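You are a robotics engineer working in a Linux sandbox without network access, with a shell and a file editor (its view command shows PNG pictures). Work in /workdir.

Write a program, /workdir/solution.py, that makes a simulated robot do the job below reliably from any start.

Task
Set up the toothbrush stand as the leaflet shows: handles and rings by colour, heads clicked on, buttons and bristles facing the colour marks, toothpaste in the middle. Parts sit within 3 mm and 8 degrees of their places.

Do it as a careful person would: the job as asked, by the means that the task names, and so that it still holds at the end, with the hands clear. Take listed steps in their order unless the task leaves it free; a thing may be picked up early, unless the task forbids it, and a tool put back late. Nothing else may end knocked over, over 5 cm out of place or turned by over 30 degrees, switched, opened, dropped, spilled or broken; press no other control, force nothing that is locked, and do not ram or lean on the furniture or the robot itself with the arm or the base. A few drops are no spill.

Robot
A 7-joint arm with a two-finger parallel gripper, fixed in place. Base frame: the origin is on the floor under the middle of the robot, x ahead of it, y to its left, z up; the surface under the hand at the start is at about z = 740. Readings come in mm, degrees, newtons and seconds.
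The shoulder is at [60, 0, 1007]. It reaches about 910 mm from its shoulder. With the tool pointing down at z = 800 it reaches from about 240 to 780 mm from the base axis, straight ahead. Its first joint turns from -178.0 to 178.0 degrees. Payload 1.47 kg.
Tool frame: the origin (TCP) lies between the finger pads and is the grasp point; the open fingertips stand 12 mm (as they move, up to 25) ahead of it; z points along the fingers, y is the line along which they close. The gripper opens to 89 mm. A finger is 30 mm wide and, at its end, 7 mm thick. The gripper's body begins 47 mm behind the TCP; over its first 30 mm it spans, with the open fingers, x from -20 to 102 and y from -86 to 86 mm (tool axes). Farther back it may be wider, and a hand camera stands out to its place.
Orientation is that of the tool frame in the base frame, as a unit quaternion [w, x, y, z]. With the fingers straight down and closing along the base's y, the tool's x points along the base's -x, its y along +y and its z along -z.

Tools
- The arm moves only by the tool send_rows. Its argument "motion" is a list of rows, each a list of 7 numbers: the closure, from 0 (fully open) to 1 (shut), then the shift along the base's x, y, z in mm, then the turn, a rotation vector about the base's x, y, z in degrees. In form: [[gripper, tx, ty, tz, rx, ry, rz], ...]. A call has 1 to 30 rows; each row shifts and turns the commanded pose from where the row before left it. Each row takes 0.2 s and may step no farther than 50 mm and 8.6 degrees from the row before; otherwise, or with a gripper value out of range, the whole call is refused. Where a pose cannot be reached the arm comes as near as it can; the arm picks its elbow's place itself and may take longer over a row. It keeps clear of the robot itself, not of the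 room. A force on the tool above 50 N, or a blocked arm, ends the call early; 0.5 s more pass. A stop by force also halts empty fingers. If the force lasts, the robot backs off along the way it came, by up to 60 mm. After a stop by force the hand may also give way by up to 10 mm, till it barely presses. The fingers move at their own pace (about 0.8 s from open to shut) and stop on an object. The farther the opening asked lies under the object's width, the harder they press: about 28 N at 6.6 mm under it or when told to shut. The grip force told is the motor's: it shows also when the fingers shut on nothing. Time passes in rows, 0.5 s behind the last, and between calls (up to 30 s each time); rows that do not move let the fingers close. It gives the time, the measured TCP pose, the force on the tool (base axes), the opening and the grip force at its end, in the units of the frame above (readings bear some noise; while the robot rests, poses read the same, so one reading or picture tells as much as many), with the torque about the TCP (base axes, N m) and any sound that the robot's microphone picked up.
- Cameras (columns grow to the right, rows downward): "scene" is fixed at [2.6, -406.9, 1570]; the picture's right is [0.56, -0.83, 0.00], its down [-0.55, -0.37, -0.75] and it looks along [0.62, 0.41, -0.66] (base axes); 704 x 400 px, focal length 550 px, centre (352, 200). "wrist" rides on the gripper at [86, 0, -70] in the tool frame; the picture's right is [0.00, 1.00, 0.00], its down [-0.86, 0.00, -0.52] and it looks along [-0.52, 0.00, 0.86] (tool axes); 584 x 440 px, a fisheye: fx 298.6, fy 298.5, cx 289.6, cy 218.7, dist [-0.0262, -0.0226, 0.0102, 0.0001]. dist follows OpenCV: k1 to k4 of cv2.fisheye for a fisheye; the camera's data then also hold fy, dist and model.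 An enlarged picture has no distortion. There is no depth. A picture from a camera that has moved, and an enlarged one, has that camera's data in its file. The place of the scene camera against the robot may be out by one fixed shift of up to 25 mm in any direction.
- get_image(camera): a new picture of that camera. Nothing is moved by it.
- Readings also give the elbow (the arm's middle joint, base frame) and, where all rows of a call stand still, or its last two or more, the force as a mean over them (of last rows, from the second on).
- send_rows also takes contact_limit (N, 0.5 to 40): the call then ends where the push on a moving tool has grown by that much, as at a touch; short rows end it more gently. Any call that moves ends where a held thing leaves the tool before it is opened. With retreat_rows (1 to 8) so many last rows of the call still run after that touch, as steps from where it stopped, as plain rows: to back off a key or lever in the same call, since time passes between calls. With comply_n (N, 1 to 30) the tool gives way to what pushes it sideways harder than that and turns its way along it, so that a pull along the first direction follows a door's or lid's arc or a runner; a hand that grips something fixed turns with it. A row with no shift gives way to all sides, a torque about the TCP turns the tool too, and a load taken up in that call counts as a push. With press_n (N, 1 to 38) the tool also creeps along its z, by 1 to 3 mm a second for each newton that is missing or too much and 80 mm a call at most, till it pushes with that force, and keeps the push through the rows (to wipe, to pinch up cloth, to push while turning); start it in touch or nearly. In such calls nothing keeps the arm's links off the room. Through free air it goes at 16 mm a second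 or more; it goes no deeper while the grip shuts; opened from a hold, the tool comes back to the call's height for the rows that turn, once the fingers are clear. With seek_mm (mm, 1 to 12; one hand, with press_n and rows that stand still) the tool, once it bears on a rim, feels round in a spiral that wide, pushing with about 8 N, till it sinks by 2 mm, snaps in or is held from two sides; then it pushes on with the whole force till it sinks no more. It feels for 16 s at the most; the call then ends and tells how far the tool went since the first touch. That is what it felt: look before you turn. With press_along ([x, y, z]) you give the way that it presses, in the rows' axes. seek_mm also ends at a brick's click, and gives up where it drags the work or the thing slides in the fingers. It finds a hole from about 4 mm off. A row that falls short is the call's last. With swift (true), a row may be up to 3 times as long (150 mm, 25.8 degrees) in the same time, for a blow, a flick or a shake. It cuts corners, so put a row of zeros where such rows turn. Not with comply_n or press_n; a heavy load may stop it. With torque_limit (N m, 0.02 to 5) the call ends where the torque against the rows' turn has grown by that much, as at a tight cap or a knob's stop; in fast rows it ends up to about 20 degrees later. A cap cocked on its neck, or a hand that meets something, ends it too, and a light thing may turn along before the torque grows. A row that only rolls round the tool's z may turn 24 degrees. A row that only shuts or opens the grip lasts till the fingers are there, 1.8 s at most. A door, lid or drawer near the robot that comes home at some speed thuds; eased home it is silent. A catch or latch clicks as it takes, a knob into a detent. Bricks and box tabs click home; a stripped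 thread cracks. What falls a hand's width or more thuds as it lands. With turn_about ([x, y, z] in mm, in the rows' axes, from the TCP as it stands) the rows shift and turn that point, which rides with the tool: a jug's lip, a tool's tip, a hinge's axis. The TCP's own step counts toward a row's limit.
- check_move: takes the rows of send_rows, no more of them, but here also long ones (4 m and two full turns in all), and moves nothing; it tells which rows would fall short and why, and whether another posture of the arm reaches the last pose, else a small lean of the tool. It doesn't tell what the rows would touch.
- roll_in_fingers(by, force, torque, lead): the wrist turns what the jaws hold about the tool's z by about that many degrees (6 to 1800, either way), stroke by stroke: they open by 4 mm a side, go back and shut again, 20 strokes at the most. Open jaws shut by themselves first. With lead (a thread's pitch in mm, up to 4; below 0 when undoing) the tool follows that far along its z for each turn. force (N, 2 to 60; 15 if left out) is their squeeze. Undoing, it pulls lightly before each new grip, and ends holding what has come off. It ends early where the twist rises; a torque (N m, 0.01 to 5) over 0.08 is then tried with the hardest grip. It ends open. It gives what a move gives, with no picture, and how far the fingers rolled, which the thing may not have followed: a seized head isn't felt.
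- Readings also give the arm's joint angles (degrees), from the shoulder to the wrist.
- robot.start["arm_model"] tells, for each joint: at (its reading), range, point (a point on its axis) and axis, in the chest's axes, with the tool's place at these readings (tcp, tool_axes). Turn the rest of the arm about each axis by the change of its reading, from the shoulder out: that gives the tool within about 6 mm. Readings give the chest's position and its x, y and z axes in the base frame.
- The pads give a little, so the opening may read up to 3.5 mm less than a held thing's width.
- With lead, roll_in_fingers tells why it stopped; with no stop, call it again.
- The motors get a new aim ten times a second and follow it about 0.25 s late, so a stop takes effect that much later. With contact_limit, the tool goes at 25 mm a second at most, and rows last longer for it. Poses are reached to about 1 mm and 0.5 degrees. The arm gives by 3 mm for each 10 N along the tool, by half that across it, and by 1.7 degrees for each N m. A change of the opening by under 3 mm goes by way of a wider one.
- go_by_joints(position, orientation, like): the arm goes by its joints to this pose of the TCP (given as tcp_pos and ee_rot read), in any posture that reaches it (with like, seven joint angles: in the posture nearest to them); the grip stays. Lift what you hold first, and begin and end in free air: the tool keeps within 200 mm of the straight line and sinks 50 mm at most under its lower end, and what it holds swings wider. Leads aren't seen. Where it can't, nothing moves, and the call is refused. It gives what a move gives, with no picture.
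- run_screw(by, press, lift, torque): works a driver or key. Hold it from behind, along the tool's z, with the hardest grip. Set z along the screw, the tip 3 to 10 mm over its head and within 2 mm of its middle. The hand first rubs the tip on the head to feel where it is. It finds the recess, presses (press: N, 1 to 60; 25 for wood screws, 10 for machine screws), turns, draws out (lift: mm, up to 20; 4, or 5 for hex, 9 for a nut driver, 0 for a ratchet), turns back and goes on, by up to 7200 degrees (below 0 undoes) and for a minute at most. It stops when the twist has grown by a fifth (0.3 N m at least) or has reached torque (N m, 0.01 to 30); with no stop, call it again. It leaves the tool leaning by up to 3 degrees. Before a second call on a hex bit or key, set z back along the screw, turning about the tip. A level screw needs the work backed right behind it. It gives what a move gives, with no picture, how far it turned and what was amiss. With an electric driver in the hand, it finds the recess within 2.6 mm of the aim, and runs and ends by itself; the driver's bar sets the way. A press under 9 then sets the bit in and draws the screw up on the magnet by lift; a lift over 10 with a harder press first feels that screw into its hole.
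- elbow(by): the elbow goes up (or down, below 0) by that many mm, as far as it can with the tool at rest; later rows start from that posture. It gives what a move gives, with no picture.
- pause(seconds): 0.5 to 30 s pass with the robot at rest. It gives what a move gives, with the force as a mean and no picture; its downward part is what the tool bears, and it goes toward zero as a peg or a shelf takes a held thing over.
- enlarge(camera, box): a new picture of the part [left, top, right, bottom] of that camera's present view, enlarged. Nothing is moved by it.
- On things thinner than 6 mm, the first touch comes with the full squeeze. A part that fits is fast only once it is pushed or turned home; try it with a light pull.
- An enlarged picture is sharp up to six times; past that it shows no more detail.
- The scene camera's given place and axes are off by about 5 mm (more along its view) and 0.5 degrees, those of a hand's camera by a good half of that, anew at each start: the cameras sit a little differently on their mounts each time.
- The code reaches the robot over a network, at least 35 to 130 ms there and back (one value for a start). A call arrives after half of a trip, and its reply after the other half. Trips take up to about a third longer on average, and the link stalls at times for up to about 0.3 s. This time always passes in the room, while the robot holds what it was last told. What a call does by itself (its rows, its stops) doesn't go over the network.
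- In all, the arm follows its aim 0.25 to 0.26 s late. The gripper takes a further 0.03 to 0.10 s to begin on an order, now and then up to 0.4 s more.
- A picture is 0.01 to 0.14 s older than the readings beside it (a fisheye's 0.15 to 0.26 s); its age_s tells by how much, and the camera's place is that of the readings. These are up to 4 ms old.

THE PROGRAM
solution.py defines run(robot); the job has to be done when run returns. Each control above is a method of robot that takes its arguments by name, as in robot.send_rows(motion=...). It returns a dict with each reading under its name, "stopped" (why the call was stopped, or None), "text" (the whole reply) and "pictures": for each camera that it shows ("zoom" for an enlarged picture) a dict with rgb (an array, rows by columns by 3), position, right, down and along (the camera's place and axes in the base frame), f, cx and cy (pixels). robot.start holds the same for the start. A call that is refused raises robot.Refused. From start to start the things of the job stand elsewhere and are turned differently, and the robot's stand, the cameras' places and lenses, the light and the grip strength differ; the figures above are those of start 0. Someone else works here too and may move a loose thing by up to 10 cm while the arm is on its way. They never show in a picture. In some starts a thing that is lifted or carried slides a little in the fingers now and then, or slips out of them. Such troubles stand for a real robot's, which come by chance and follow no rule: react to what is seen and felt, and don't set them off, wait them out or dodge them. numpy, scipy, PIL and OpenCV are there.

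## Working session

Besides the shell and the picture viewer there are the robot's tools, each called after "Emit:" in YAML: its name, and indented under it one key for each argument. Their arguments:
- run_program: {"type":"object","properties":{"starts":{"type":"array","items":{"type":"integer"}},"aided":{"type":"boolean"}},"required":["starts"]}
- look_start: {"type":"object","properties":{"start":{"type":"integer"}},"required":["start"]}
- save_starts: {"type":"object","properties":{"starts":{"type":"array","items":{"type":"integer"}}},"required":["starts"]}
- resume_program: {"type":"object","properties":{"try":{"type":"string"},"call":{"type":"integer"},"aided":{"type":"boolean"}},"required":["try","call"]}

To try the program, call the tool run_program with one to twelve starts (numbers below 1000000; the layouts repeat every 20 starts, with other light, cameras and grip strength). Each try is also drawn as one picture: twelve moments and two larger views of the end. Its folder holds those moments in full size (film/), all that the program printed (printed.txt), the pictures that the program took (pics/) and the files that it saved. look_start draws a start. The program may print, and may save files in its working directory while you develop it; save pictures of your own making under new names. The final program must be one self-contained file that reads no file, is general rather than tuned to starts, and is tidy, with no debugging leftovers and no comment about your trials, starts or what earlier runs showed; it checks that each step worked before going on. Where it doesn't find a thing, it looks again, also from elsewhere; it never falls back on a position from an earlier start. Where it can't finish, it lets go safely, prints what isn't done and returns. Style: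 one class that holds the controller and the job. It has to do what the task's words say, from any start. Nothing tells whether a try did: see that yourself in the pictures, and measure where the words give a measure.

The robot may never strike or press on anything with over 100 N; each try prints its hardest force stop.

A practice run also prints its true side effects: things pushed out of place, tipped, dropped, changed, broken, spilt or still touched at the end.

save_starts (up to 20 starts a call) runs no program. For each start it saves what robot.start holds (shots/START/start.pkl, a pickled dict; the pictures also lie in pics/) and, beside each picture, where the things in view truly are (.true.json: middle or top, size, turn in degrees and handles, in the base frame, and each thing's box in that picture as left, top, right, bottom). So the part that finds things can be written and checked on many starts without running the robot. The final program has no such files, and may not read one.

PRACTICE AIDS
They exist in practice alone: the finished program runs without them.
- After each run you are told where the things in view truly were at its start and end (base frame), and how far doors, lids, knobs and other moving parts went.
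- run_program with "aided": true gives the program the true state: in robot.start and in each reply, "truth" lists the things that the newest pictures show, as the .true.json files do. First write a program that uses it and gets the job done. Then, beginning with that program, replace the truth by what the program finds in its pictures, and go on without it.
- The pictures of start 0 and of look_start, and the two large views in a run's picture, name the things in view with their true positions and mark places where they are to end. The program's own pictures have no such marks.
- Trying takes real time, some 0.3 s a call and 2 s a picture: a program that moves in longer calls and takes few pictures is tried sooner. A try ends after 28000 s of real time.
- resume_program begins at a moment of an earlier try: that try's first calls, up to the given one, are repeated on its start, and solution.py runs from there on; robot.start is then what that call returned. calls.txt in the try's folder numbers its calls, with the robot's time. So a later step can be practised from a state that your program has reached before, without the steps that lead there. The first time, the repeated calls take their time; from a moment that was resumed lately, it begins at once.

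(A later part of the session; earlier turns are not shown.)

```bash
cd /workdir; sed -n 1,450p src/d_job.py
```

```text
# --------------------------------------------------------------------------- the job

TABLE_HEIGHT = 740.0
SHOULDER_SPOT = np.array([60.0, 0.0, 0.0])
# Wide views of the table: azimuth, radius and height over the table of the tool, and its lean.
SURVEYS = (((32, 540, 320, 45), (0, 540, 320, 45), (-32, 540, 320, 45),
            (-36, 410, 320, 22), (0, 410, 320, 22), (36, 410, 320, 22)),
           ((48, 620, 270, 30), (16, 660, 270, 30), (-16, 660, 270, 30), (-48, 620, 270, 30),
            (-55, 420, 270, 15), (-18, 420, 270, 15), (18, 420, 270, 15), (55, 420, 270, 15)))
# Views of the stand: how far round it from straight ahead, how slanted, and from how far.
STAND_VIEWS = ((0, 10, 300), (-80, 40, 300), (-60, 2, 240), (0, 40, 380), (60, 2, 240), (80, 40, 300))
TELLTALE = dict(leaflet="paper", rack="blue", paste="green", head="white")
FIXED = 1e-4
STEPS = ("handle", "ring", "head", "paste")


def new_place(kind, colour, part, host, seat, after=None):
    """Where a part belongs: at a seat in its host's frame, after the part of another place."""
    return SimpleNamespace(kind=kind, colour=colour, part=part, host=host, seat=seat, after=after, done=False, tries=0)


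class StandJob:
    """The controller and the job. A step that goes wrong raises RuntimeError and is tried anew."""

    def __init__(self, robot):
        self.robot, self.chain = robot, arm_chain(robot.start)
        self.random = np.random.default_rng(0)
        self.table, self.mount, self.neutral = TABLE_HEIGHT, np.zeros(6), None
        self.leaflet, self.stand, self.rack = new_thing("leaflet"), new_thing("stand", ("mark",) * 4), new_thing("rack")
        self.handles = {colour: new_thing("handle", colour) for colour in COLOURS}
        self.rings = {colour: new_thing("ring", colour) for colour in COLOURS}
        self.heads, self.paste = [new_thing("head") for _ in PEGS], new_thing("paste")
        self.things = [self.leaflet, self.stand, *self.handles.values(), self.paste, self.rack,
                       *self.heads, *self.rings.values()]
        self.places, self.overview = [], []
        self.held, self.hold, self.grasped = None, None, None
        self.opening, self.snaps = FULL_OPENING, 0
        self.note(robot.start)
        self.aim = self.tool

    # ----------------------------------------------------------------------- moving

    def note(self, reply):
        self.reading = reply
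        self.snaps += "snap" in reply.get("text", "")
        self.tool = pose(reply["tcp_pos"], Rotation.from_quat(np.roll(reply["ee_rot"], -1)).as_matrix())
        if self.held:
            self.put(self.held, self.tool @ self.hold)

    def send(self, path, **options):
        """Sends one pose a row. Returns why the tool was stopped, if it was."""
        path = np.array([self.aim, *path])
        rows = np.c_[np.full(len(path) - 1, 1 - self.opening / FULL_OPENING),
                     np.diff(path[:, :3, 3], axis=0), turn_between(path[:-1], path[1:])]
        for first in range(0, len(rows), 30):
            self.note(self.robot.send_rows(motion=rows[first:first + 30].tolist(), **options))
            if self.reading["stopped"]:
                break
        self.aim = self.tool if self.reading["stopped"] else path[-1]
        return self.reading["stopped"]

    def follow(self, path, rests=0, **options):
        """Goes along a path and rests for some rows. Returns whether a touch stopped the tool."""
        stopped = self.send([*path] + [path[-1]] * rests, **options)
        short = length(self.tool[:3, 3] - self.aim[:3, 3]) > 7 or length(turn_between(self.tool, self.aim)) > 3
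        if short:
            self.send([*straight(self.aim, self.tool, 10)] + [self.tool] * 2)
            self.aim = self.tool
        if self.held and (self.reading["opening"] < 4 or "left the tool" in (stopped or "")):
            self.check_hold()
        if short and "contact_limit" not in options:
            raise RuntimeError("the arm fell short of its aim")
        return bool(stopped or short)

    def check_hold(self):
        self.note(self.robot.pause(seconds=2))
        if self.reading["opening"] < 4:
            part, self.held = self.held, None
            part.lost, part.host = True, None
            raise RuntimeError(f"the {part.name} slipped out of the fingers")

    def slide(self, target, step=10.0, **options):
        joints, reached = inverse(self.chain, target[None])
        if not reached[0] and joints[0, 3] < LEAST_BEND + 1:
            raise RuntimeError("the arm can't reach so far")
        return self.follow(straight(self.aim, target, step), **options)

    def settle(self, target, tolerance=0.5):
        """Trims the aim till the measured pose is the target."""
        for _ in range(6):
            miss = target[:3, 3] - self.tool[:3, 3]
            if length(miss * [1, 1, 0.7]) < tolerance or length(self.reading["force"]) > 4:
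                break
            trim = between(self.tool, target, [0.5])[0] @ np.linalg.inv(self.tool)
            self.slide(trim @ self.aim, rests=1)
        self.aim = target

    def open_to(self, opening):
        if opening != self.opening:
            self.opening = opening
            self.follow([self.aim])

    def known(self, *but):
        return [thing for thing in self.things if not thing.lost and all(thing is not other for other in but)]

    def gaps_along(self, path, joints, headroom=0.0):
        """At each pose, the least gap from the arm, the hand and its load to the things and the table."""
        load = [thing for thing in self.known() if thing is self.held or rests_on(thing, self.held)]
        things, floor = self.known(*load), self.table + headroom
        gaps = np.minimum(hand_gaps(path, self.reading["opening"], things, floor),
                          gaps_of(*arm_balls(self.chain, joints), things, floor))
        for thing in load:
            skins = carried(path @ np.linalg.inv(self.tool) @ thing.pose, thing.shape.skin)
            gaps = np.minimum(gaps, gaps_of(skins, 0, things, floor))
        return gaps

    def route(self, target):
        """A low and clear way to a pose: straight up or back, across by the joints, and straight in."""
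        ends = np.array([self.aim, target])
        far = length(ends[1, :2, 3] - ends[0, :2, 3]) > 100
        lowest = np.maximum(ends[:, 2, 3], self.table + 215 * (far and not self.held))
        rises, level = np.array([0, 30, 60, 100, 150, 210, 270])[:, None], np.array([1, 1, 0])
        heights = np.concatenate([lowest.max() + rises * [1, 1], lowest + rises][:1 + (np.ptp(lowest) > 40)])
        behind, inward = -unit(ends[:, :3, 2] * level), unit((SHOULDER_SPOT - ends[:, :3, 3]) * level)
        asides = np.array([0 * inward, 50 * inward, 110 * behind, 130 * inward])
        corners = np.repeat(shifted(ends, asides)[None], len(heights), axis=0)
        corners[..., 2, 3] = heights[:, None]
        postures, reached = inverse(self.chain, np.concatenate([ends, corners.reshape(-1, 4, 4)]))
        tolls = np.where(reached & (postures[:, 5] > 8), 10 * np.maximum(0, np.abs(postures[:, 3] - 100) - 42), np.inf)
        tolls = tolls[2:].reshape(corners.shape[:3]) + 0.4 * length(asides)
        prices = (heights - lowest).mean(axis=1)[:, None, None] + tolls[:, :, None, 0] + tolls[:, None, :, 1]
        vias, best = postures[2:].reshape(corners.shape[:3] + (7,)), (np.inf, None)
        for rise, out, back in zip(*np.unravel_index(np.argsort(prices, axis=None), prices.shape)):
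            if prices[rise, out, back] >= best[0]:
                break
            first, second = vias[rise, out, 0], vias[rise, back, 1]
            cruise = np.linspace(first, second, int(np.abs(second - first).max()) + 2)
            across = forward(self.chain, cruise)[0]
            up, down = straight(self.aim, across[0], 8), straight(across[-1], target, 8)
            path = np.concatenate([[self.aim], up, across[1:], down])
            joints = np.concatenate([np.linspace(postures[0], first, len(up) + 1), cruise[1:],
                                     np.linspace(second, postures[1], len(down))])
            gaps = self.gaps_along(path, joints)
            steps = np.r_[0, length(np.diff(path[:, :3, 3], axis=0)) + length(turn_between(path[:-1], path[1:]))]
            cost = prices[rise, out, back] + np.sum(steps * np.maximum(0, TRAVEL_GAP - gaps) ** 2) / 40
            if cost < best[0] and gaps.min() > min(LEAST_GAP, gaps[0] - 1, gaps[-1] - 1):
                best = cost, path, gaps, joints
        if best[1] is None:
            raise RuntimeError("there is no clear way")
        return best[1:]

    def travel(self, target):
        """Turning makes the elbow sink, so it is put up again after each stretch."""
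        path, gaps, joints = self.route(target)
        turned_by = np.r_[0, np.cumsum(length(np.diff(joints[:, ::2], axis=0)))]
        cuts = np.searchsorted(turned_by, np.linspace(0, turned_by[-1], int(turned_by[-1] / 65) + 2)[1:-1])
        cuts = np.unique(cuts[cuts < len(path) - 1])
        for first, end in zip([0, *cuts], [*(cuts + 1), len(path)]):
            if self.follow(paced(path[first:end], gaps[first:end]), rests=2 * (end == len(path))):
                raise RuntimeError("the arm was stopped on its way")
            if self.drift() > 18:
                self.note(self.robot.elbow(by=300))

    def drift(self):
        """How far the joints have wandered from the posture that the plans count on."""
        return np.abs(inverse(self.chain, self.aim[None])[0][0] - self.reading["joint angles"]).max()

    def take_posture(self, target):
        """Goes up into free air, and on by the joints into the elbow-up posture at a pose."""
        above = shifted(self.aim, UP * max(0, self.table + 360 - self.aim[2, 3]))
        outward = (drawn_back(above, WRIST_BACK)[:3, 3] - SHOULDER_SPOT) * [1, 1, 0]
        if length(outward) > 540:
            self.travel(shifted(above, unit(outward) * (480 - length(outward))))
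        else:
            self.slide(above, step=25)
        self.note(self.robot.go_by_joints(position=target[:3, 3].tolist(),
                                          orientation=np.roll(Rotation.from_matrix(target[:3, :3]).as_quat(), 1).tolist(),
                                          like=inverse(self.chain, target[None])[0][0].tolist()))
        self.aim = target
        self.follow([target], rests=1)

    # ----------------------------------------------------------------------- looking

    def view_of(self, picture):
        view = new_view(picture, self.neutral, self.tool, self.reading["opening"])
        aim_view(view, self.mount)
        return view

    def wide_picture(self):
        return self.robot.get_image(camera="wrist")["pictures"]["wrist"]

    def enlarged(self, middle, half):
        """An enlarged picture of a square of sights, given as their slopes against the camera's axis."""
        lens, steps = self.robot.start["pictures"]["wrist"], np.linspace(-half, half, 9)
        sights = np.stack(np.meshgrid(middle[0] + steps, middle[1] + steps, [1.0]), axis=-1)[:, :, 0]
        pixels = project(SimpleNamespace(picture=lens, origin=np.zeros(3), axes=np.eye(3)), sights)
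        box = [pixels[:, 0, 0].max(), pixels[0, :, 1].max(), pixels[:, -1, 0].min(), pixels[-1, :, 1].min()]
        box = np.clip(box, 0, lens["rgb"].shape[1::-1] * 2).tolist()
        return self.view_of(self.robot.enlarge(camera="wrist", box=box)["pictures"]["zoom"])

    def broad_views(self):
        return [self.enlarged((across, -0.3), 0.5) for across in (-0.44, 0.44)]

    def close_view(self, points, margin=14.0):
        """An enlarged picture that takes in the points."""
        local = (carried(np.linalg.inv(self.tool), points) - CAMERA_PLACE) @ CAMERA_AXES.T
        slopes = np.clip(local[:, :2] / np.maximum(local[:, 2:], 30), -0.85, 0.85)
        half = np.clip(np.ptp(slopes, axis=0).max() / 2 + margin / max(local[:, 2].min(), 60), 0.16, 0.9)
        return self.enlarged((slopes.min(axis=0) + slopes.max(axis=0)) / 2, half)

    def viewpoint(self, thing, azimuth, slant, distance=290.0):
        """A clear, reachable pose above all loose things, from which the camera looks nearly as asked, or None."""
        grid = np.array([(a, s, d) for a in np.arange(0, 360, 15) for s in (2, 14, 27, 40)
                         for d in distance * np.array([0.8, 1, 1.25])])
        sights, rotations = leaning(grid[:, 0], grid[:, 1])[:, :, 2], leaning(grid[:, 0], grid[:, 1] + 15)
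        cameras = middle_of(thing) - sights * grid[:, 2:]
        tools = pose(cameras - rotations @ CAMERA_PLACE, rotations)
        joints, reached = inverse(self.chain, tools)
        cost = strain_of(joints, reached) + 6 * length(sights - leaning(azimuth, slant)[:, 2])
        cost += np.abs(grid[:, 2] - distance) / 90 + length(turn_between(tools, self.aim)) / 200
        cost += 0.12 * np.maximum(0, slant - 13 - grid[:, 1]) * (thing.kind == "handle")
        good = np.flatnonzero(np.isfinite(cost))
        cost[good] += crowding_of(self.gaps_along(tools[good], joints[good], 150), 40, 20)
        blockers = [other for other in self.known(thing, self.held) if other.kind != "ring" and other is not thing.host
                    and other.host is not thing and thing is not self.stand]
        for share in (0.15, 0.5, 0.9):
            spot = carried(thing.pose, UP[None] * share * HEIGHT.get(thing.kind, 20))
            lines = spot + unit(cameras[good] - spot)[:, None] * np.arange(20, 220, 8)[:, None]
            cost[good] += 1.2 * (gaps_of(lines, 6, blockers, -np.inf) < 0)
        return tools[np.argmin(cost)] if np.isfinite(cost.min()) else None

    def look_at(self, thing, aside=0.0):
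        """Goes to where a thing shows well, its front most of all, and takes an enlarged picture."""
        azimuth, slant = bearing(middle_of(thing) - SHOULDER_SPOT), 14
        if thing.kind in ("handle", "head", "paste") and not lying(thing):
            slant = 40
            if thing.kind != "paste" and not thing.lost and thing.faced:
                azimuth = bearing(thing.pose[:3, 1])
        elif thing.host or self.fallen(thing):
            slant = 40 if thing.host else 27
        target = self.viewpoint(thing, azimuth + aside, slant)
        if target is None:
            return None
        self.travel(target)
        points = carried(thing.pose, thing.shape.corners)
        if thing.host and thing.host.kind == "handle":
            points = np.r_[points, carried(thing.host.pose, circle(13.5, 85, 8))]
        return self.close_view(points, margin=14 + 16 * thing.lost)

    def put(self, thing, new_pose):
        """Gives a thing a new pose, and takes along what sits on it."""
        for guest in self.known():
            if guest.host is thing:
                self.put(guest, new_pose @ np.linalg.inv(thing.pose) @ guest.pose)
        thing.pose = new_pose

    def propped(self, thing):
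        """Whether a part has come to rest on something other than the table or a seat."""
        if thing.kind not in WIDTH or thing.host:
            return False
        return middle_of(thing)[2] - self.table > (WIDTH if lying(thing) else HEIGHT)[thing.kind] / 2 + 4

    def fallen(self, thing):
        return not thing.host and (lying(thing) or self.propped(thing))

    def resting(self, thing):
        """A thing's pose, put right by what it rests on."""
        position, side, axis = thing.pose[:3, 3], thing.pose[:3, 1], thing.pose[:3, 2]
        if thing is self.held or self.propped(thing):
            return thing.pose
        if thing.host:
            return pose((thing.host.pose @ pose(thing.seat))[:3, 3], axis_frame(thing.host.pose[:3, 2], side))
        if lying(thing):
            return pose([*position[:2], self.table + WIDTH[thing.kind] / 2], axis_frame(unit(axis * [1, 1, 0]), side))
        return pose([*position[:2], self.table], axis_frame(UP, side))

    def leeway(self, thing):
        """How far a thing may be off as it rests: along and about the axes of a frame, through a pivot."""
        turning = 8 if thing.kind not in ("ring", "paste") else FIXED
        if thing is self.held and thing.kind == "handle":
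            turning = 2
        frame, pivot = np.eye(3), thing.pose[:3, 3]
        if thing is self.held:
            frame, pivot = axis_frame(thing.pose[:3, 2], self.tool[:3, 1]), carried(self.tool, 12 * UP[None])[0]
            freedom = (1, 0.5, 1, 0.5, 0.5, FIXED) if thing.kind == "ring" else (1, 0.5, 2, 0.5, 3, turning)
        elif self.propped(thing):
            frame, pivot, freedom = thing.pose[:3, :3], middle_of(thing), (3, 3, 3, 6, 6, turning * 2)
        elif lying(thing):
            frame, pivot = axis_frame(thing.pose[:3, 2], np.cross(UP, thing.pose[:3, 2])), middle_of(thing)
            freedom = 0.5, 4, 4, 8, 1.5, turning * 2
        elif thing.host is None:
            freedom = 4, 4, 0.1, FIXED, FIXED, turning
        elif thing.host.kind == "handle":
            freedom = (0.7, 0.7, 1.5, 0.5, 0.5, FIXED) if thing.kind == "ring" else (0.3, 0.3, 0.5, 0.5, 0.5, turning)
        else:
            freedom = 1.5, 1.5, 0.3, 0.3, 0.3, turning
        return np.array(freedom, float), frame, pivot

    def measure(self, thing, views, roam=0.0, respin=True):
        """Fits a thing to views, after a search round its pose if it may roam.

        Returns the share of its outline that was seen, or 0 if it isn't there.
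        """
        before, others = thing.pose, self.known(thing)
        others = [other for other in others if other.host is not thing or thing.kind == "handle"]
        thing.pose = self.resting(thing)
        grounds = [open_ground(view, thing, draw(view, others)) for view in views]
        if roam and thing.host is None:
            freedom, frame, _ = self.leeway(thing)
            jitter = np.r_[freedom[:5], 0 if thing.kind in WIDTH else 0.5] * roam
            thing.pose, _ = climb(thing.shape, thing.pose[None], views, grounds, np.r_[jitter, 0], self.random, frame)
            thing.pose = self.resting(thing)
        if roam and respin and thing.kind in FRONTED:
            freedom, frame, pivot = self.leeway(thing)
            if thing.kind == "handle":
                fit(thing, views, others, np.r_[freedom[:5], FIXED], frame, pivot)
            thing.faced = face_front(thing, views, grounds) > dict(handle=20, head=8)[thing.kind]
        freedom, frame, pivot = self.leeway(thing)
        freedom[5] = freedom[5] if respin else min(freedom[5], 1.0)
        share = fit(thing, views, others, freedom, frame, pivot)
        score = agreement(thing.shape, thing.pose[None], views, grounds)[0][0]
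        thing.quality = share, score
        found, thing.pose = thing.pose, before
        there = (share > 0.25 or score > 0.45) and (score > 0.2 or not thing.lost)
        if not (share > 0.5 if thing.lost and thing.kind == "head" else there):
            return 0.0
        self.put(thing, found)
        return share + 0.01

    def attitudes(self, thing, propped):
        """Ways in which a thing may rest, as stacks of poses, each with the jitter for a search."""
        if propped:
            rotations = Rotation.random(8000, self.random).as_matrix()
            heights = self.table + self.random.uniform(WIDTH[thing.kind] / 2 + 4, 30 + HEIGHT[thing.kind] / 3, 8000)
            return [(pose(np.outer(heights, UP) - rotations @ thing.shape.middle, rotations), [4, 4, 4, 9, 9, 9, 25])]
        standing = pose(UP * self.table)[None].repeat(2000, axis=0), [4.5 + thing.shape.reach / 14] * 2 + [0, 0, 0, 10, 0]
        if thing.kind not in WIDTH or thing.pose is None:
            return [standing]
        level = turn([90 - 1.5 * (thing.kind == "head"), 0, 0]) @ spin(self.random.uniform(0, 360, 3000))
        return [standing, (pose(UP * (self.table + WIDTH[thing.kind] / 2), level), [6, 6, 0, 0, 0, 12, 30])]

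    def plausible(self, thing, poses, views, others, propped):
        """Which poses are within reach and clear of the others, and on the table or, if propped, on one of them."""
        middles, size = carried(poses, thing.shape.middle[None]), length(np.ptp(thing.shape.corners, axis=0)[:2])
        radius = length(middles[:, 0, :2] - SHOULDER_SPOT[:2])
        kept = (radius > 230) & (radius < 930 + size / 2) & (gaps_of(middles, 3, others, -np.inf) > 0)
        if not propped and thing.kind == "head":
            neighbours = [other for other in others if other is not self.leaflet]
            return kept & (wood_round(middles[:, 0] * [1, 1, 0] + UP * self.table, 48, views, neighbours) > 0.78)
        if not propped:
            return kept & (wood_round(poses[:, :3, 3], 40 + size / 4, views) > 0.25)
        skins, supports = carried(poses, thing.shape.skin), [each for each in others if each.kind in ("stand", "rack")]
        return kept & (gaps_of(skins, 0, supports, -np.inf) < 6) & (gaps_of(skins, 0, others, self.table) > -6)

    def search(self, thing, views, banned=(), propped=False):
        """The best pose for a thing anywhere on the table, or propped on the stand or the rack, and its agreement."""
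        others = [other for other in self.known(thing) if not rests_on(other, thing)]
        grounds = [open_ground(view, thing, draw(view, others), True, ("dark", "blue") * propped) for view in views]
        colour = thing.colour[0] if thing is self.stand else TELLTALE.get(thing.kind, thing.colour)
        best = None, -1.0
        for poses, jitter in self.attitudes(thing, propped):
            poses = seed_poses(thing.shape, colour, poses, views, grounds, self.random)
            kept = self.plausible(thing, poses, views, others, propped)
            for spot in banned:
                kept &= length(carried(poses, thing.shape.middle[None])[:, 0] - spot) > 20
            if kept.any():
                guess, score = climb(thing.shape, poses[kept], views, grounds, np.array(jitter), self.random)
                if score > best[1] and self.plausible(thing, guess[None], views, others, propped)[0]:
                    best = guess, score
        return best

    def survey(self, stations):
        self.overview = []
        for azimuth, radius, height, lean in stations:
            target = pose(spin(azimuth) @ [radius, 0, self.table + height] + SHOULDER_SPOT, leaning(azimuth, lean))
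            if self.neutral is None:
                self.take_posture(target)
                self.neutral = neutral_of(self.wide_picture()["rgb"])
            else:
                self.travel(target)
            self.overview += self.broad_views()
        return self.overview

    def guesses(self, thing):
        """Poses at which a lost thing is worth a close look, from ever wider searches."""
        banned = []
        for stations in (None, *SURVEYS):
            views = self.survey(stations) if stations else self.broad_views()
            for _ in range(4 if stations else 1):
                guess, score = self.search(thing, views, banned)
                if stations and score < 0.6 and thing.kind in WIDTH:
                    other, other_score = self.search(thing, views, banned, propped=True)
                    guess, score = (other, other_score) if other_score > score + 0.1 else (guess, score)
                if score < (0.12 if stations else 0.35):
                    break
                banned.append(carried(guess, thing.shape.middle[None])[0])
                yield righted(guess) if thing.kind == "ring" else guess

    def examine(self, thing, roam):
        """Looks at a thing from close by, from more sides if need be. Tells whether it is where it was thought."""
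        if thing is self.stand:
            return self.calibrate(roam)
        views = []
        for aside in (0, 70, -70, 140):
            views.append(self.look_at(thing, aside))
            if views[-1] is None:
                return False
            if thing.host and thing.host.kind == "handle":
                self.measure(thing.host, views, respin=False)
            share = self.measure(thing, views, roam)
            if self.fallen(thing) and share < 0.65:
                share = self.reconsider(thing, views, share)
            if not share:
                return False
            if len(views) > 1 and share > 0.6 if self.fallen(thing) else thing.faced or thing.kind not in FRONTED:
                break
        thing.lost = self.fallen(thing) and share < 0.45
        return not thing.lost

    def reconsider(self, thing, views, share):
        """A fallen part that fits the views badly may be propped up otherwise. Returns the better share."""
        before, faced, (guess, _) = thing.pose, thing.faced, self.search(thing, views, propped=True)
        if guess is not None:
            self.put(thing, righted(guess) if thing.kind == "ring" else guess)
            other = self.measure(thing, views, roam=1) and self.measure(thing, views)
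            if other > max(share, 0.3):
                return other
        self.put(thing, before)
        thing.faced = faced
        return share

    def seats_near(self, part):
        """The vacant seats into which a part may have dropped from where it last was, as (host, seat)."""
        seats = [(place.host, LOOSE_SEAT if part.kind == "head" else place.seat)
                 for place in self.places if place.kind == part.kind]
        seats += [(self.rack, [x, 0, RACK_TOP]) for x in PEGS if part.kind == "head"]
        for host, seat in seats:
            spot = (host.pose @ pose(seat))[:3, 3]
            taken = any(other.kind == part.kind and length(other.pose[:3, 3] - spot) < 9 for other in self.known(part))
            if not host.lost and not taken and length(spot[:2] - part.pose[:2, 3]) < 15:
                yield host, seat

    def locate(self, thing):
        """Measures a thing where it should be; failing that, wherever it can be found."""
        if not thing.lost and self.examine(thing, roam=0 if thing.host and thing.faced else 1):
            return
        if thing.host:
            self.locate(thing.host)
            if self.examine(thing, roam=1) or clicked(thing):
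                return
```

```bash
cd /workdir; sed -n 451,890p src/d_job.py
```

```text
        elif thing.lost and thing.pose is not None:
            for host, seat in list(self.seats_near(thing)):
                thing.host, thing.seat = host, seat
                thing.pose = self.resting(thing)
                if self.examine(thing, roam=1):
                    return
        thing.lost, thing.host, thing.faced = True, None, False
        for guess in self.guesses(thing):
            if thing is self.rack and thing.pose is not None and guess[:3, 0] @ thing.pose[:3, 0] < 0:
                guess = guess @ pose(rotation=spin(180.0))
            self.put(thing, guess)
            if self.examine(thing, roam=1.5):
                return
        raise RuntimeError(f"the {thing.name} is nowhere to be seen")

    def glance(self):
        """Checks in a wide picture that the things in sight have stayed put; returns those that have not."""
        view = self.view_of(self.wide_picture())
        drawing, moved = draw(view, self.known()), []
        for thing in self.known(self.held):
            if thing.kind != "ring" and thing.host is None and length(middle_of(thing) - view.origin) < 650:
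                score, seen = agreement(thing.shape, thing.pose[None], [view], [open_ground(view, thing, drawing)])
                thing.glanced = score[0], seen[0]
                if seen[0] > 0.6 and score[0] < 0:
                    moved.append(thing)
        return moved

    # ----------------------------------------------------------------------- getting to know the table

    def explore(self):
        """Finds the things in broad views, and calibrates the camera's mount on the stand."""
        views, doubtful = self.survey(SURVEYS[0]), []
        for thing in self.things:
            thing.lost = True
        for thing in self.things:
            if thing.kind != "head":
                guess, score = self.search(thing, views)
                thing.pose, thing.lost = (guess, False) if score > 0.1 else (None, True)
                if score < 0.35 and thing.kind in ("handle", "paste"):
                    doubtful.append(thing)
        self.locate(self.stand)
        self.locate(self.rack)
        for head, x in zip(self.heads, PEGS):
            head.host, head.seat, head.lost = self.rack, [x, 0, RACK_TOP], False
            head.pose = self.rack.pose @ pose(head.seat)
        for thing in doubtful:
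            self.attempt(self.locate, thing)

    def read_marks(self, views):
        """Finds out which colour each of the stand's sockets is marked with."""
        patches = carried(self.stand.pose, MARKS.mean(axis=1))[:, None] + circle(4, 0, 8)
        likes = sum(np.array([sampled(colour_map(view, colour), project(view, patches)).mean(axis=1)
                              for colour in COLOURS]).T for view in views)
        self.stand.colour = tuple(COLOURS[index] for index in linear_sum_assignment(-likes)[1])
        self.stand.shape = shape_of("stand", self.stand.colour)

    def calibrate(self, roam):
        """Fits the stand and the camera's mount to views from several sides. Tells whether the stand was there."""
        stand, views = self.stand, []
        outward = bearing(stand.pose[:3, 3] - SHOULDER_SPOT)
        for aside, slant, distance in STAND_VIEWS:
            target = self.viewpoint(stand, outward + aside, slant, distance)
            if target is None:
                return False
            self.travel(target)
            views.append(self.close_view(carried(stand.pose, MARKS.reshape(-1, 3)), margin=26))
        if not self.measure(stand, views, roam):
            return False
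        if not self.places:
            self.read_marks(views)
        before, views = stand.pose, views + self.overview
        for search, rise in ((10, 5), (3, 5), (3, FIXED)):
            if rise == FIXED and abs(stand.pose[2, 3] - TABLE_HEIGHT) < 3:
                stand.pose = pose([*stand.pose[:2, 3], TABLE_HEIGHT], stand.pose[:3, :3])
            freedom = 10, 10, rise, FIXED, FIXED, 3
            share = fit(stand, views, self.known(stand), freedom, search=search, mount=self.mount)
        stand.quality = share, 0
        found, stand.pose = stand.pose, before
        self.put(stand, found)
        for thing in self.known(stand):
            if thing.host is None and thing is not self.held:
                self.put(thing, shifted(thing.pose, UP * (found[2, 3] - self.table)))
        self.table, stand.lost = found[2, 3], share < 0.3
        return not stand.lost

    # ----------------------------------------------------------------------- planning

    def effort(self, tools, part, gap, host):
        """The cost of gripping or releasing a part at each of the tool poses, with the ways there and back."""
        cost, wrists = np.full(len(tools), np.inf), drawn_back(tools, WRIST_BACK)[:, :3, 3]
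        good = np.flatnonzero((wrists[:, 2] > self.table + 55) & (length(wrists - self.chain.points[1]) < 730)
                              & (hand_gaps(tools, WIDTH[part.kind] + gap, [], self.table, ()) > LEAST_GAP))
        things = self.known(part)
        hosts = [thing for thing in things if host and host.kind == "handle" and (thing is host or thing.host is host)]
        raised = shifted(tools, UP * (self.depth_in(part, host) + LIFT_GAP))
        cost[good], gaps = 0, np.full(len(tools), np.inf)
        for stop in (tools, drawn_back(tools, APPROACH[part.kind]), raised):
            if len(good):
                joints, reached = inverse(self.chain, stop[good])
                cost[good] = np.maximum(cost[good], strain_of(joints, reached))
                gaps[good] = np.minimum(gaps[good], gaps_of(*arm_balls(self.chain, joints), things, self.table) - 6)
                good = good[np.isfinite(cost[good]) & (gaps[good] > LEAST_GAP)]
        for distance in (0, 15, 35, 60):
            gaps[good] = np.minimum(gaps[good], hand_gaps(drawn_back(tools[good], distance), WIDTH[part.kind] + gap,
                                                          things, self.table, hosts))
        return cost + crowding_of(gaps)

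    def plan(self, part, goals, costs, host):
        """The cheapest grasp and goal with which a part can be both taken and set down, or None."""
        grasps, grasp_costs = grasps_of(part)
        grasp_costs = grasp_costs + self.effort(part.pose @ grasps, part, PICK_GAP[part.kind], part.host)
        tools = goals[:, None] @ grasps
        totals = grasp_costs + np.reshape(costs, (-1, 1)) + length(turn_between(tools.reshape(-1, 4, 4), np.tile(
            part.pose @ grasps, (len(goals), 1, 1)))).reshape(len(goals), -1) / 300
        queue, best = np.argsort(totals, axis=None)[:np.isfinite(totals).sum()], None
        for first in range(0, len(queue), 400):
            goal, grasp = np.unravel_index(queue[first:first + 400], totals.shape)
            if best and best.cost < totals[goal[0], grasp[0]] + 1:
                break
            cost = totals[goal, grasp] + self.effort(tools[goal, grasp], part, RELEASE_GAP[part.kind], host)
            pick = np.argmin(cost)
            if cost[pick] < (best.cost if best else np.inf):
                best = SimpleNamespace(grasp=grasps[grasp[pick]], goal=goals[goal[pick]], host=host, cost=cost[pick])
        return best

    @staticmethod
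    def depth_in(part, host):
        return DEPTH[part.kind] if host else 0.0

    def table_goals(self, part, rotation):
        """Poses of a part in an attitude, turned all ways on the roomiest spots of bare table, and their costs."""
        spots = np.array([spin(azimuth) @ [radius, 0, self.table] + SHOULDER_SPOT
                          for azimuth in range(-45, 46, 5) for radius in (400, 440, 480, 520)])
        cost = 3 * np.maximum(0, 60 - gaps_of(spots[:, None] + UP * 10, 60, self.known(part), -np.inf))
        cost += 0.2 * length(spots - part.pose[:3, 3]) + 0.3 * np.abs(length(spots[:, :2] - SHOULDER_SPOT[:2]) - 480)
        bare = np.minimum(*[wood_round(spots, radius, self.overview) for radius in (20, 45)])
        spots = spots[np.argsort(cost + 600 * np.maximum(0, 0.8 - bare))[:3]]
        rotations, rise = spin(TURNS) @ rotation, (WIDTH if tilt_of(rotation) > 45 else HEIGHT)[part.kind] / 2
        goals = pose(spots[:, None] + UP * rise - rotations[:, :, 2] * HEIGHT[part.kind] / 2, rotations).reshape(-1, 4, 4)
        gaps = gaps_of(carried(goals, part.shape.skin), 0, self.known(part), -np.inf)
        return goals, crowding_of(gaps, 30) + np.repeat(0.2 * np.arange(len(spots)), len(TURNS))

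    def plan_for(self, part, place):
        """Straight to its place if that is easy enough; else onto the table, standing or at least nearer."""
        goal, detour = self.goal_of(place), 5 + 3 * part.stops
        if part.kind in ("ring", "paste"):
            plan = self.plan(part, goal @ pose(rotation=spin(TURNS)), 0 * TURNS, place.host)
        else:
            plan = None if lying(part) else self.plan(part, goal[None], 0, place.host)
        if not plan or plan.cost > detour + 1.5:
            goals, costs = self.table_goals(part, np.eye(3))
            facing = [bearing(each[..., :3, 0]) - bearing(each[..., :3, 3] - SHOULDER_SPOT) for each in (goals, goal)]
            costs += detour + part.faced * (wrapped(facing[0] - facing[1]) / 70) ** 2
            plan = min(filter(None, (plan, self.plan(part, goals, costs, None))), key=lambda each: each.cost, default=None)
        if not plan and lying(part):
            goals, costs = self.table_goals(part, laid_down(-part.pose[2, :3]))
            plan = self.plan(part, goals[::3], 10 + costs[::3], None)
        return plan

    def easiest_head(self, place):
        """Of the heads that are left, the one that is easiest to bring to a place."""
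        free = [head for head in self.heads if all(head is not other.part for other in self.places)]
        for head in free:
            if not head.lost and not head.faced:
                self.locate(head)
        plans = [None if head.lost else self.plan_for(head, place) for head in free]
        return free[np.argmin([plan.cost if plan else np.inf for plan in plans])]

    # ----------------------------------------------------------------------- handling

    def grip(self, part, grasp):
        """Comes along the fingers after a last look, and closes them on a part."""
        width, planned = WIDTH[part.kind], part.pose
        self.open_to(width + PICK_GAP[part.kind])
        self.travel(drawn_back(planned @ grasp, APPROACH[part.kind]))
        view = self.close_view(carried(planned, part.shape.corners))
        if not self.measure(part, [view], respin=False) or length(part.pose[:3, 3] - planned[:3, 3]) > 5:
            raise RuntimeError(f"the {part.name} is no longer where it was")
        target = part.pose @ grasp
        self.slide(drawn_back(target, APPROACH[part.kind] - 5))
        if self.slide(target, step=5, contact_limit=5) and length(self.tool[:3, 3] - target[:3, 3]) > 3:
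            raise RuntimeError(f"the fingers met something on their way to the {part.name}")
        self.settle(target, 0.7)
        self.open_to(0.0)
        if not width - 9 < self.reading["opening"] < width + 2:
            raise RuntimeError(f"the fingers missed the {part.name}")
        self.held, self.hold, self.grasped = part, np.linalg.inv(grasp), np.linalg.inv(grasp)

    def lift(self, part):
        self.slide(shifted(self.aim, UP * (self.depth_in(part, part.host) + LIFT_GAP)), step=6)
        part.host = None

    def measure_held(self, part, view):
        """Fits the held part, which may have slid down or spun since it was gripped.

        Seen from above, a handle or the toothpaste shows too little of itself to improve on a sound grip.
        """
        gripped = self.tool @ self.grasped
        best = 0.2, gripped
        for angle in (0, -20, 20) if part.kind == "head" else (0,):
            for drop in SLIDES[part.kind]:
                self.put(part, shifted(gripped @ pose(rotation=spin(angle)), -UP * drop))
                share = self.measure(part, [view]) - 0.06 * (drop > 0)
                if share > best[0]:
                    best = share, part.pose
                if share > 0.55 and length(part.pose[:3, 3] - gripped[:3, 3]) < 2:
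                    break
            if best[0] > 0.33:
                break
        share, found = best
        slid = share > 0.48 and abs(found[2, 3] - gripped[2, 3]) > 4
        self.put(part, found if part.kind in ("ring", "head") or share > 0.7 or slid else gripped)
        seen = part.kind != "head" or self.measure(part, [view])
        self.hold = np.linalg.inv(self.tool) @ part.pose
        return seen

    def sight_in_hand(self, part, goal, host):
        """Measures the held part and a handle below it; returns the goal as it then stands."""
        view = self.close_view(np.r_[carried(part.pose, part.shape.corners), carried(goal, circle(14, -15, 8))], margin=8)
        if not self.measure_held(part, view) and host:
            raise RuntimeError(f"the {part.name} can't be made out between the fingers")
        if not host or host.kind != "handle":
            return goal
        seat = np.linalg.inv(host.pose) @ goal
        if not self.measure(host, [view], respin=False):
            raise RuntimeError(f"the {host.name} isn't where it was")
        return pose((host.pose @ seat)[:3, 3], goal[:3, :3])

    def line_up(self, part, goal, host, offset):
        """Brings the held part to an offset from its goal, till a look shows it there. Returns the goal."""
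        for look in range(4):
            goal = self.sight_in_hand(part, goal, host)
            target = shifted(goal @ np.linalg.inv(self.hold), offset)
            near = length(target[:3, 3] - self.aim[:3, 3]) < 1.5 and length(turn_between(target, self.aim)) < 2
            if self.slide(target, step=5, rests=1, contact_limit=4):
                self.slide(shifted(self.aim, UP * LIFT_GAP), step=5, rests=2)
                continue
            self.settle(target)
            if near or look > 1 or not host:
                return goal
        raise RuntimeError(f"the {part.name} meets something on its way")

    def set_down(self, part, goal, host):
        """Lowers the held part onto its host or the table by feel; tries beside the spot where it is blocked."""
        depth, entered = self.depth_in(part, host), ENTERED[part.kind] if host else 8
        self.travel(shifted(goal @ np.linalg.inv(self.hold), UP * (depth + LIFT_GAP)))
        for attempt in range(7):
            nudge = spin(140.0 * attempt) @ [(1 + 0.25 * attempt) * (attempt > 1), 0, 0]
            goal = self.line_up(part, goal, host, nudge + UP * (depth + 4))
            home = self.aim[2, 3] - depth - 4
            self.slide(shifted(self.aim, -UP * (depth + 18)), step=2, contact_limit=4)
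            if self.tool[2, 3] - home < entered:
                break
            self.slide(shifted(self.aim, UP * (home + depth + LIFT_GAP - self.aim[2, 3])), step=5, rests=2)
        else:
            raise RuntimeError(f"the {part.name} won't go in")
        part.host, part.seat = host, (np.linalg.inv(host.pose) @ goal)[:3, 3] if host else None
        if part.kind == "head" and host:
            self.click(part, home)
        self.put(part, goal)

    def click(self, head, home):
        """Presses a head down its shaft, to where the tool is at a given height, till it is heard to snap."""
        head.seat, snaps = LOOSE_SEAT, self.snaps
        for force in (17, 28):
            self.slide(shifted(self.aim, UP * (home - 1.3 * force - self.aim[2, 3])), step=1.5, contact_limit=force)
            if self.snaps > snaps:
                head.seat = 0, 0, NECK_TOP
                return
        raise RuntimeError("the head didn't click")

    def let_go(self, part):
        self.held = None
        self.open_to(WIDTH[part.kind] + RELEASE_GAP[part.kind])
        self.slide(drawn_back(self.aim, APPROACH[part.kind]), step=8)

    # ----------------------------------------------------------------------- the steps

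    def lay_out(self):
        """The places of the parts, step by step as in the leaflet, the farthest of each step first."""
        sockets = sorted(zip(SOCKETS, self.stand.colour),
                         key=lambda each: -length((self.stand.pose @ [each[0], 0, 0, 1])[:2] - SHOULDER_SPOT[:2]))
        for x, colour in sockets:
            handle = self.handles[colour]
            socket = new_place("handle", colour, handle, self.stand, [x, 0, SOCKET_FLOOR])
            neck = new_place("ring", colour, self.rings[colour], handle, [0, 0, SHOULDER], after=socket)
            self.places += [socket, neck, new_place("head", colour, None, handle, [0, 0, NECK_TOP], after=neck)]
        self.places.append(new_place("paste", "middle", self.paste, self.stand, [0, 0, SOCKET_FLOOR]))

    def skew(self, part):
        """A clicked head turns with its handle, so the angle between the two is shared: this is a part's half."""
        for head in filter(clicked, self.heads):
            half = bearing((np.linalg.inv(head.host.pose) @ head.pose)[:3, 0]) / 2
            if part is head or part is head.host:
                return half if part is head else -half
        return 0.0

    def goal_of(self, place):
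        """On the host's seat and along its axis, with the front toward the marks."""
        frame = axis_frame(place.host.pose[:3, 2], self.stand.pose[:3, 1])
        return pose((place.host.pose @ pose(place.seat))[:3, 3], frame @ spin(self.skew(place.part)))

    def misfit(self, place):
        """How far a place's part is off: sideways, in height, in tilt and in spin."""
        offset = np.linalg.inv(self.goal_of(place)) @ place.part.pose
        turning = (abs(bearing(offset[:3, 0])) + min(abs(self.skew(place.part)), 3)) * (place.kind in FRONTED)
        return np.array([length(offset[:2, 3]), abs(offset[2, 3]), tilt_of(offset), turning])

    def check(self, place):
        """Looks at a place's part, wherever it is, and notes whether it sits right."""
        place.done = False
        self.locate(place.part)
        if np.all(self.misfit(place) < TOLERANCES[place.kind]) and (place.kind != "head" or clicked(place.part)):
            place.done, place.part.host, place.part.seat = True, place.host, place.seat

    def ready(self, place):
        """Whether the parts under a place sit right, by all that has been seen of them."""
        under = place.after
        return not under or under.done and under.part.host is under.host and self.ready(under)

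    def twist(self, part, goal):
        """Turns a gripped part in its seat. A clicked head takes its handle along; a loose one is clicked on."""
        target, angle = goal @ np.linalg.inv(self.hold), turn_between(part.pose, goal)[2]
        self.slide(shifted(target, UP * (self.aim[2, 3] - target[2, 3])), step=6)
        if clicked(part):
            part.host.pose = part.host.pose @ pose(rotation=spin(angle))
        elif part.kind == "head":
            self.click(part, target[2, 3])

    def fill(self, place):
        """Works on a place till its part is seen to sit right."""
        if place.tries > 1:
            self.locate(place.host)
        if place.kind == "head" and not (place.part and place.part.host is place.host):
            place.part = None
            place.part = self.easiest_head(place)
        part = place.part
        for _ in range(5):
            self.unwind(80)
            self.check(place)
            if place.done:
                return
            for thing in self.glance():
                self.locate(thing)
            if not self.ready(place):
                raise RuntimeError(f"the {place.host.name} isn't ready for its {place.kind}")
            plan = self.plan_for(part, place)
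            if not plan:
                raise RuntimeError(f"the {part.name} can't be gripped where it is")
            seated = part.kind in FRONTED and part.host is place.host and self.misfit(place)[0] < 9
            self.grip(part, plan.grasp)
            if seated:
                self.twist(part, self.goal_of(place))
            else:
                self.lift(part)
                self.set_down(part, plan.goal, plan.host)
                part.stops = 0 if plan.host else part.stops + 1
            self.let_go(part)
        raise RuntimeError(f"the {part.name} still doesn't sit right")

    def recover(self):
        """After a setback: leaves what is held in its seat or puts it on the table, and draws the hand back."""
        part = self.held
        if part and not part.host:
            options = [self.table_goals(part, rotation) for rotation in (np.eye(3), laid_down(self.hold[2, :3]))]
            goals, costs = (np.concatenate(each) for each in zip(*options))
            tools = goals @ np.linalg.inv(self.hold)
            costs += self.effort(tools, part, RELEASE_GAP[part.kind], None)
            costs += length(turn_between(tools, self.aim)) / 100
            self.set_down(part, goals[np.argmin(costs)], None)
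        if part:
            self.let_go(part)
        else:
            self.open_to(self.opening or self.reading["opening"] + 18)
            if self.aim[2, 3] < self.table + 280:
                self.back_off()
        self.unwind(45)

    def back_off(self):
        """Moves the empty hand away along the fingers or, if that is out of reach or less clear, upward."""
        back, inward = -self.aim[:3, 2], unit((SHOULDER_SPOT - self.aim[:3, 3]) * [1, 1, 0])
        ends = shifted(self.aim, 50 * np.array([back, unit(back + inward), UP, unit(UP + inward), unit(back * [1, 1, 0])]))
        joints, reached = inverse(self.chain, ends)
        gaps = np.array([hand_gaps(straight(self.aim, end, 8), self.opening, self.known(), self.table).mean()
                         for end in ends]) + [5, 0, 0, 0, 0]
        if reached.any():
            self.slide(ends[np.argmax(np.where(reached, gaps, -np.inf))])

    def unwind(self, allowed):
        if self.drift() > allowed:
            self.take_posture(pose([500, 0, self.table + 360], leaning(0.0, 22.0)))

    def attempt(self, step, *arguments):
        """Runs a step, and makes things safe if it fails. Tells whether it went through."""
        for action in (lambda: step(*arguments), self.recover, self.recover, self.recover):
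            try:
                action()
                return action != self.recover
            except (RuntimeError, self.robot.Refused) as setback:
                print(f"Setback: {setback}.")
        return False

    def set_up(self):
        """Goes through the leaflet's steps; within a step, what fails is taken up again after the rest."""
        while True:
            for place in self.places:
                place.done = place.done and place.part.host is place.host and self.ready(place)
            waiting = [place for place in self.places if not place.done and place.tries < 7 and self.ready(place)]
            if not waiting:
                return
            place = min(waiting, key=lambda each: (STEPS.index(each.kind), each.tries))
            place.tries += 1
            self.attempt(self.fill, place)

    def work(self):
        """Sets the stand up, and looks at all parts once more, since a later step may disturb an earlier one."""
        if not any(self.attempt(self.explore) for _ in range(3)):
            print("Not done: the stand and the rack were not found, so nothing was set up.")
            return
        self.lay_out()
        for _ in range(3):
            self.set_up()
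            finished = [place for place in self.places if place.done]
            for place in finished:
                self.attempt(self.check, place)
            if all(place.done for place in finished):
                break
        self.attempt(self.withdraw)
        undone = [f"{place.colour} {place.kind}" for place in self.places
                  if not place.done or abs(self.skew(place.part)) > 6]
        print("Not done: " + ", ".join(undone) + "." if undone else "The stand is set up.")

    def withdraw(self):
        if self.held:
            self.recover()
        self.travel(self.viewpoint(self.stand, bearing(self.stand.pose[:3, 3]), 30, 420))


def run(robot):
    StandJob(robot).work()
```

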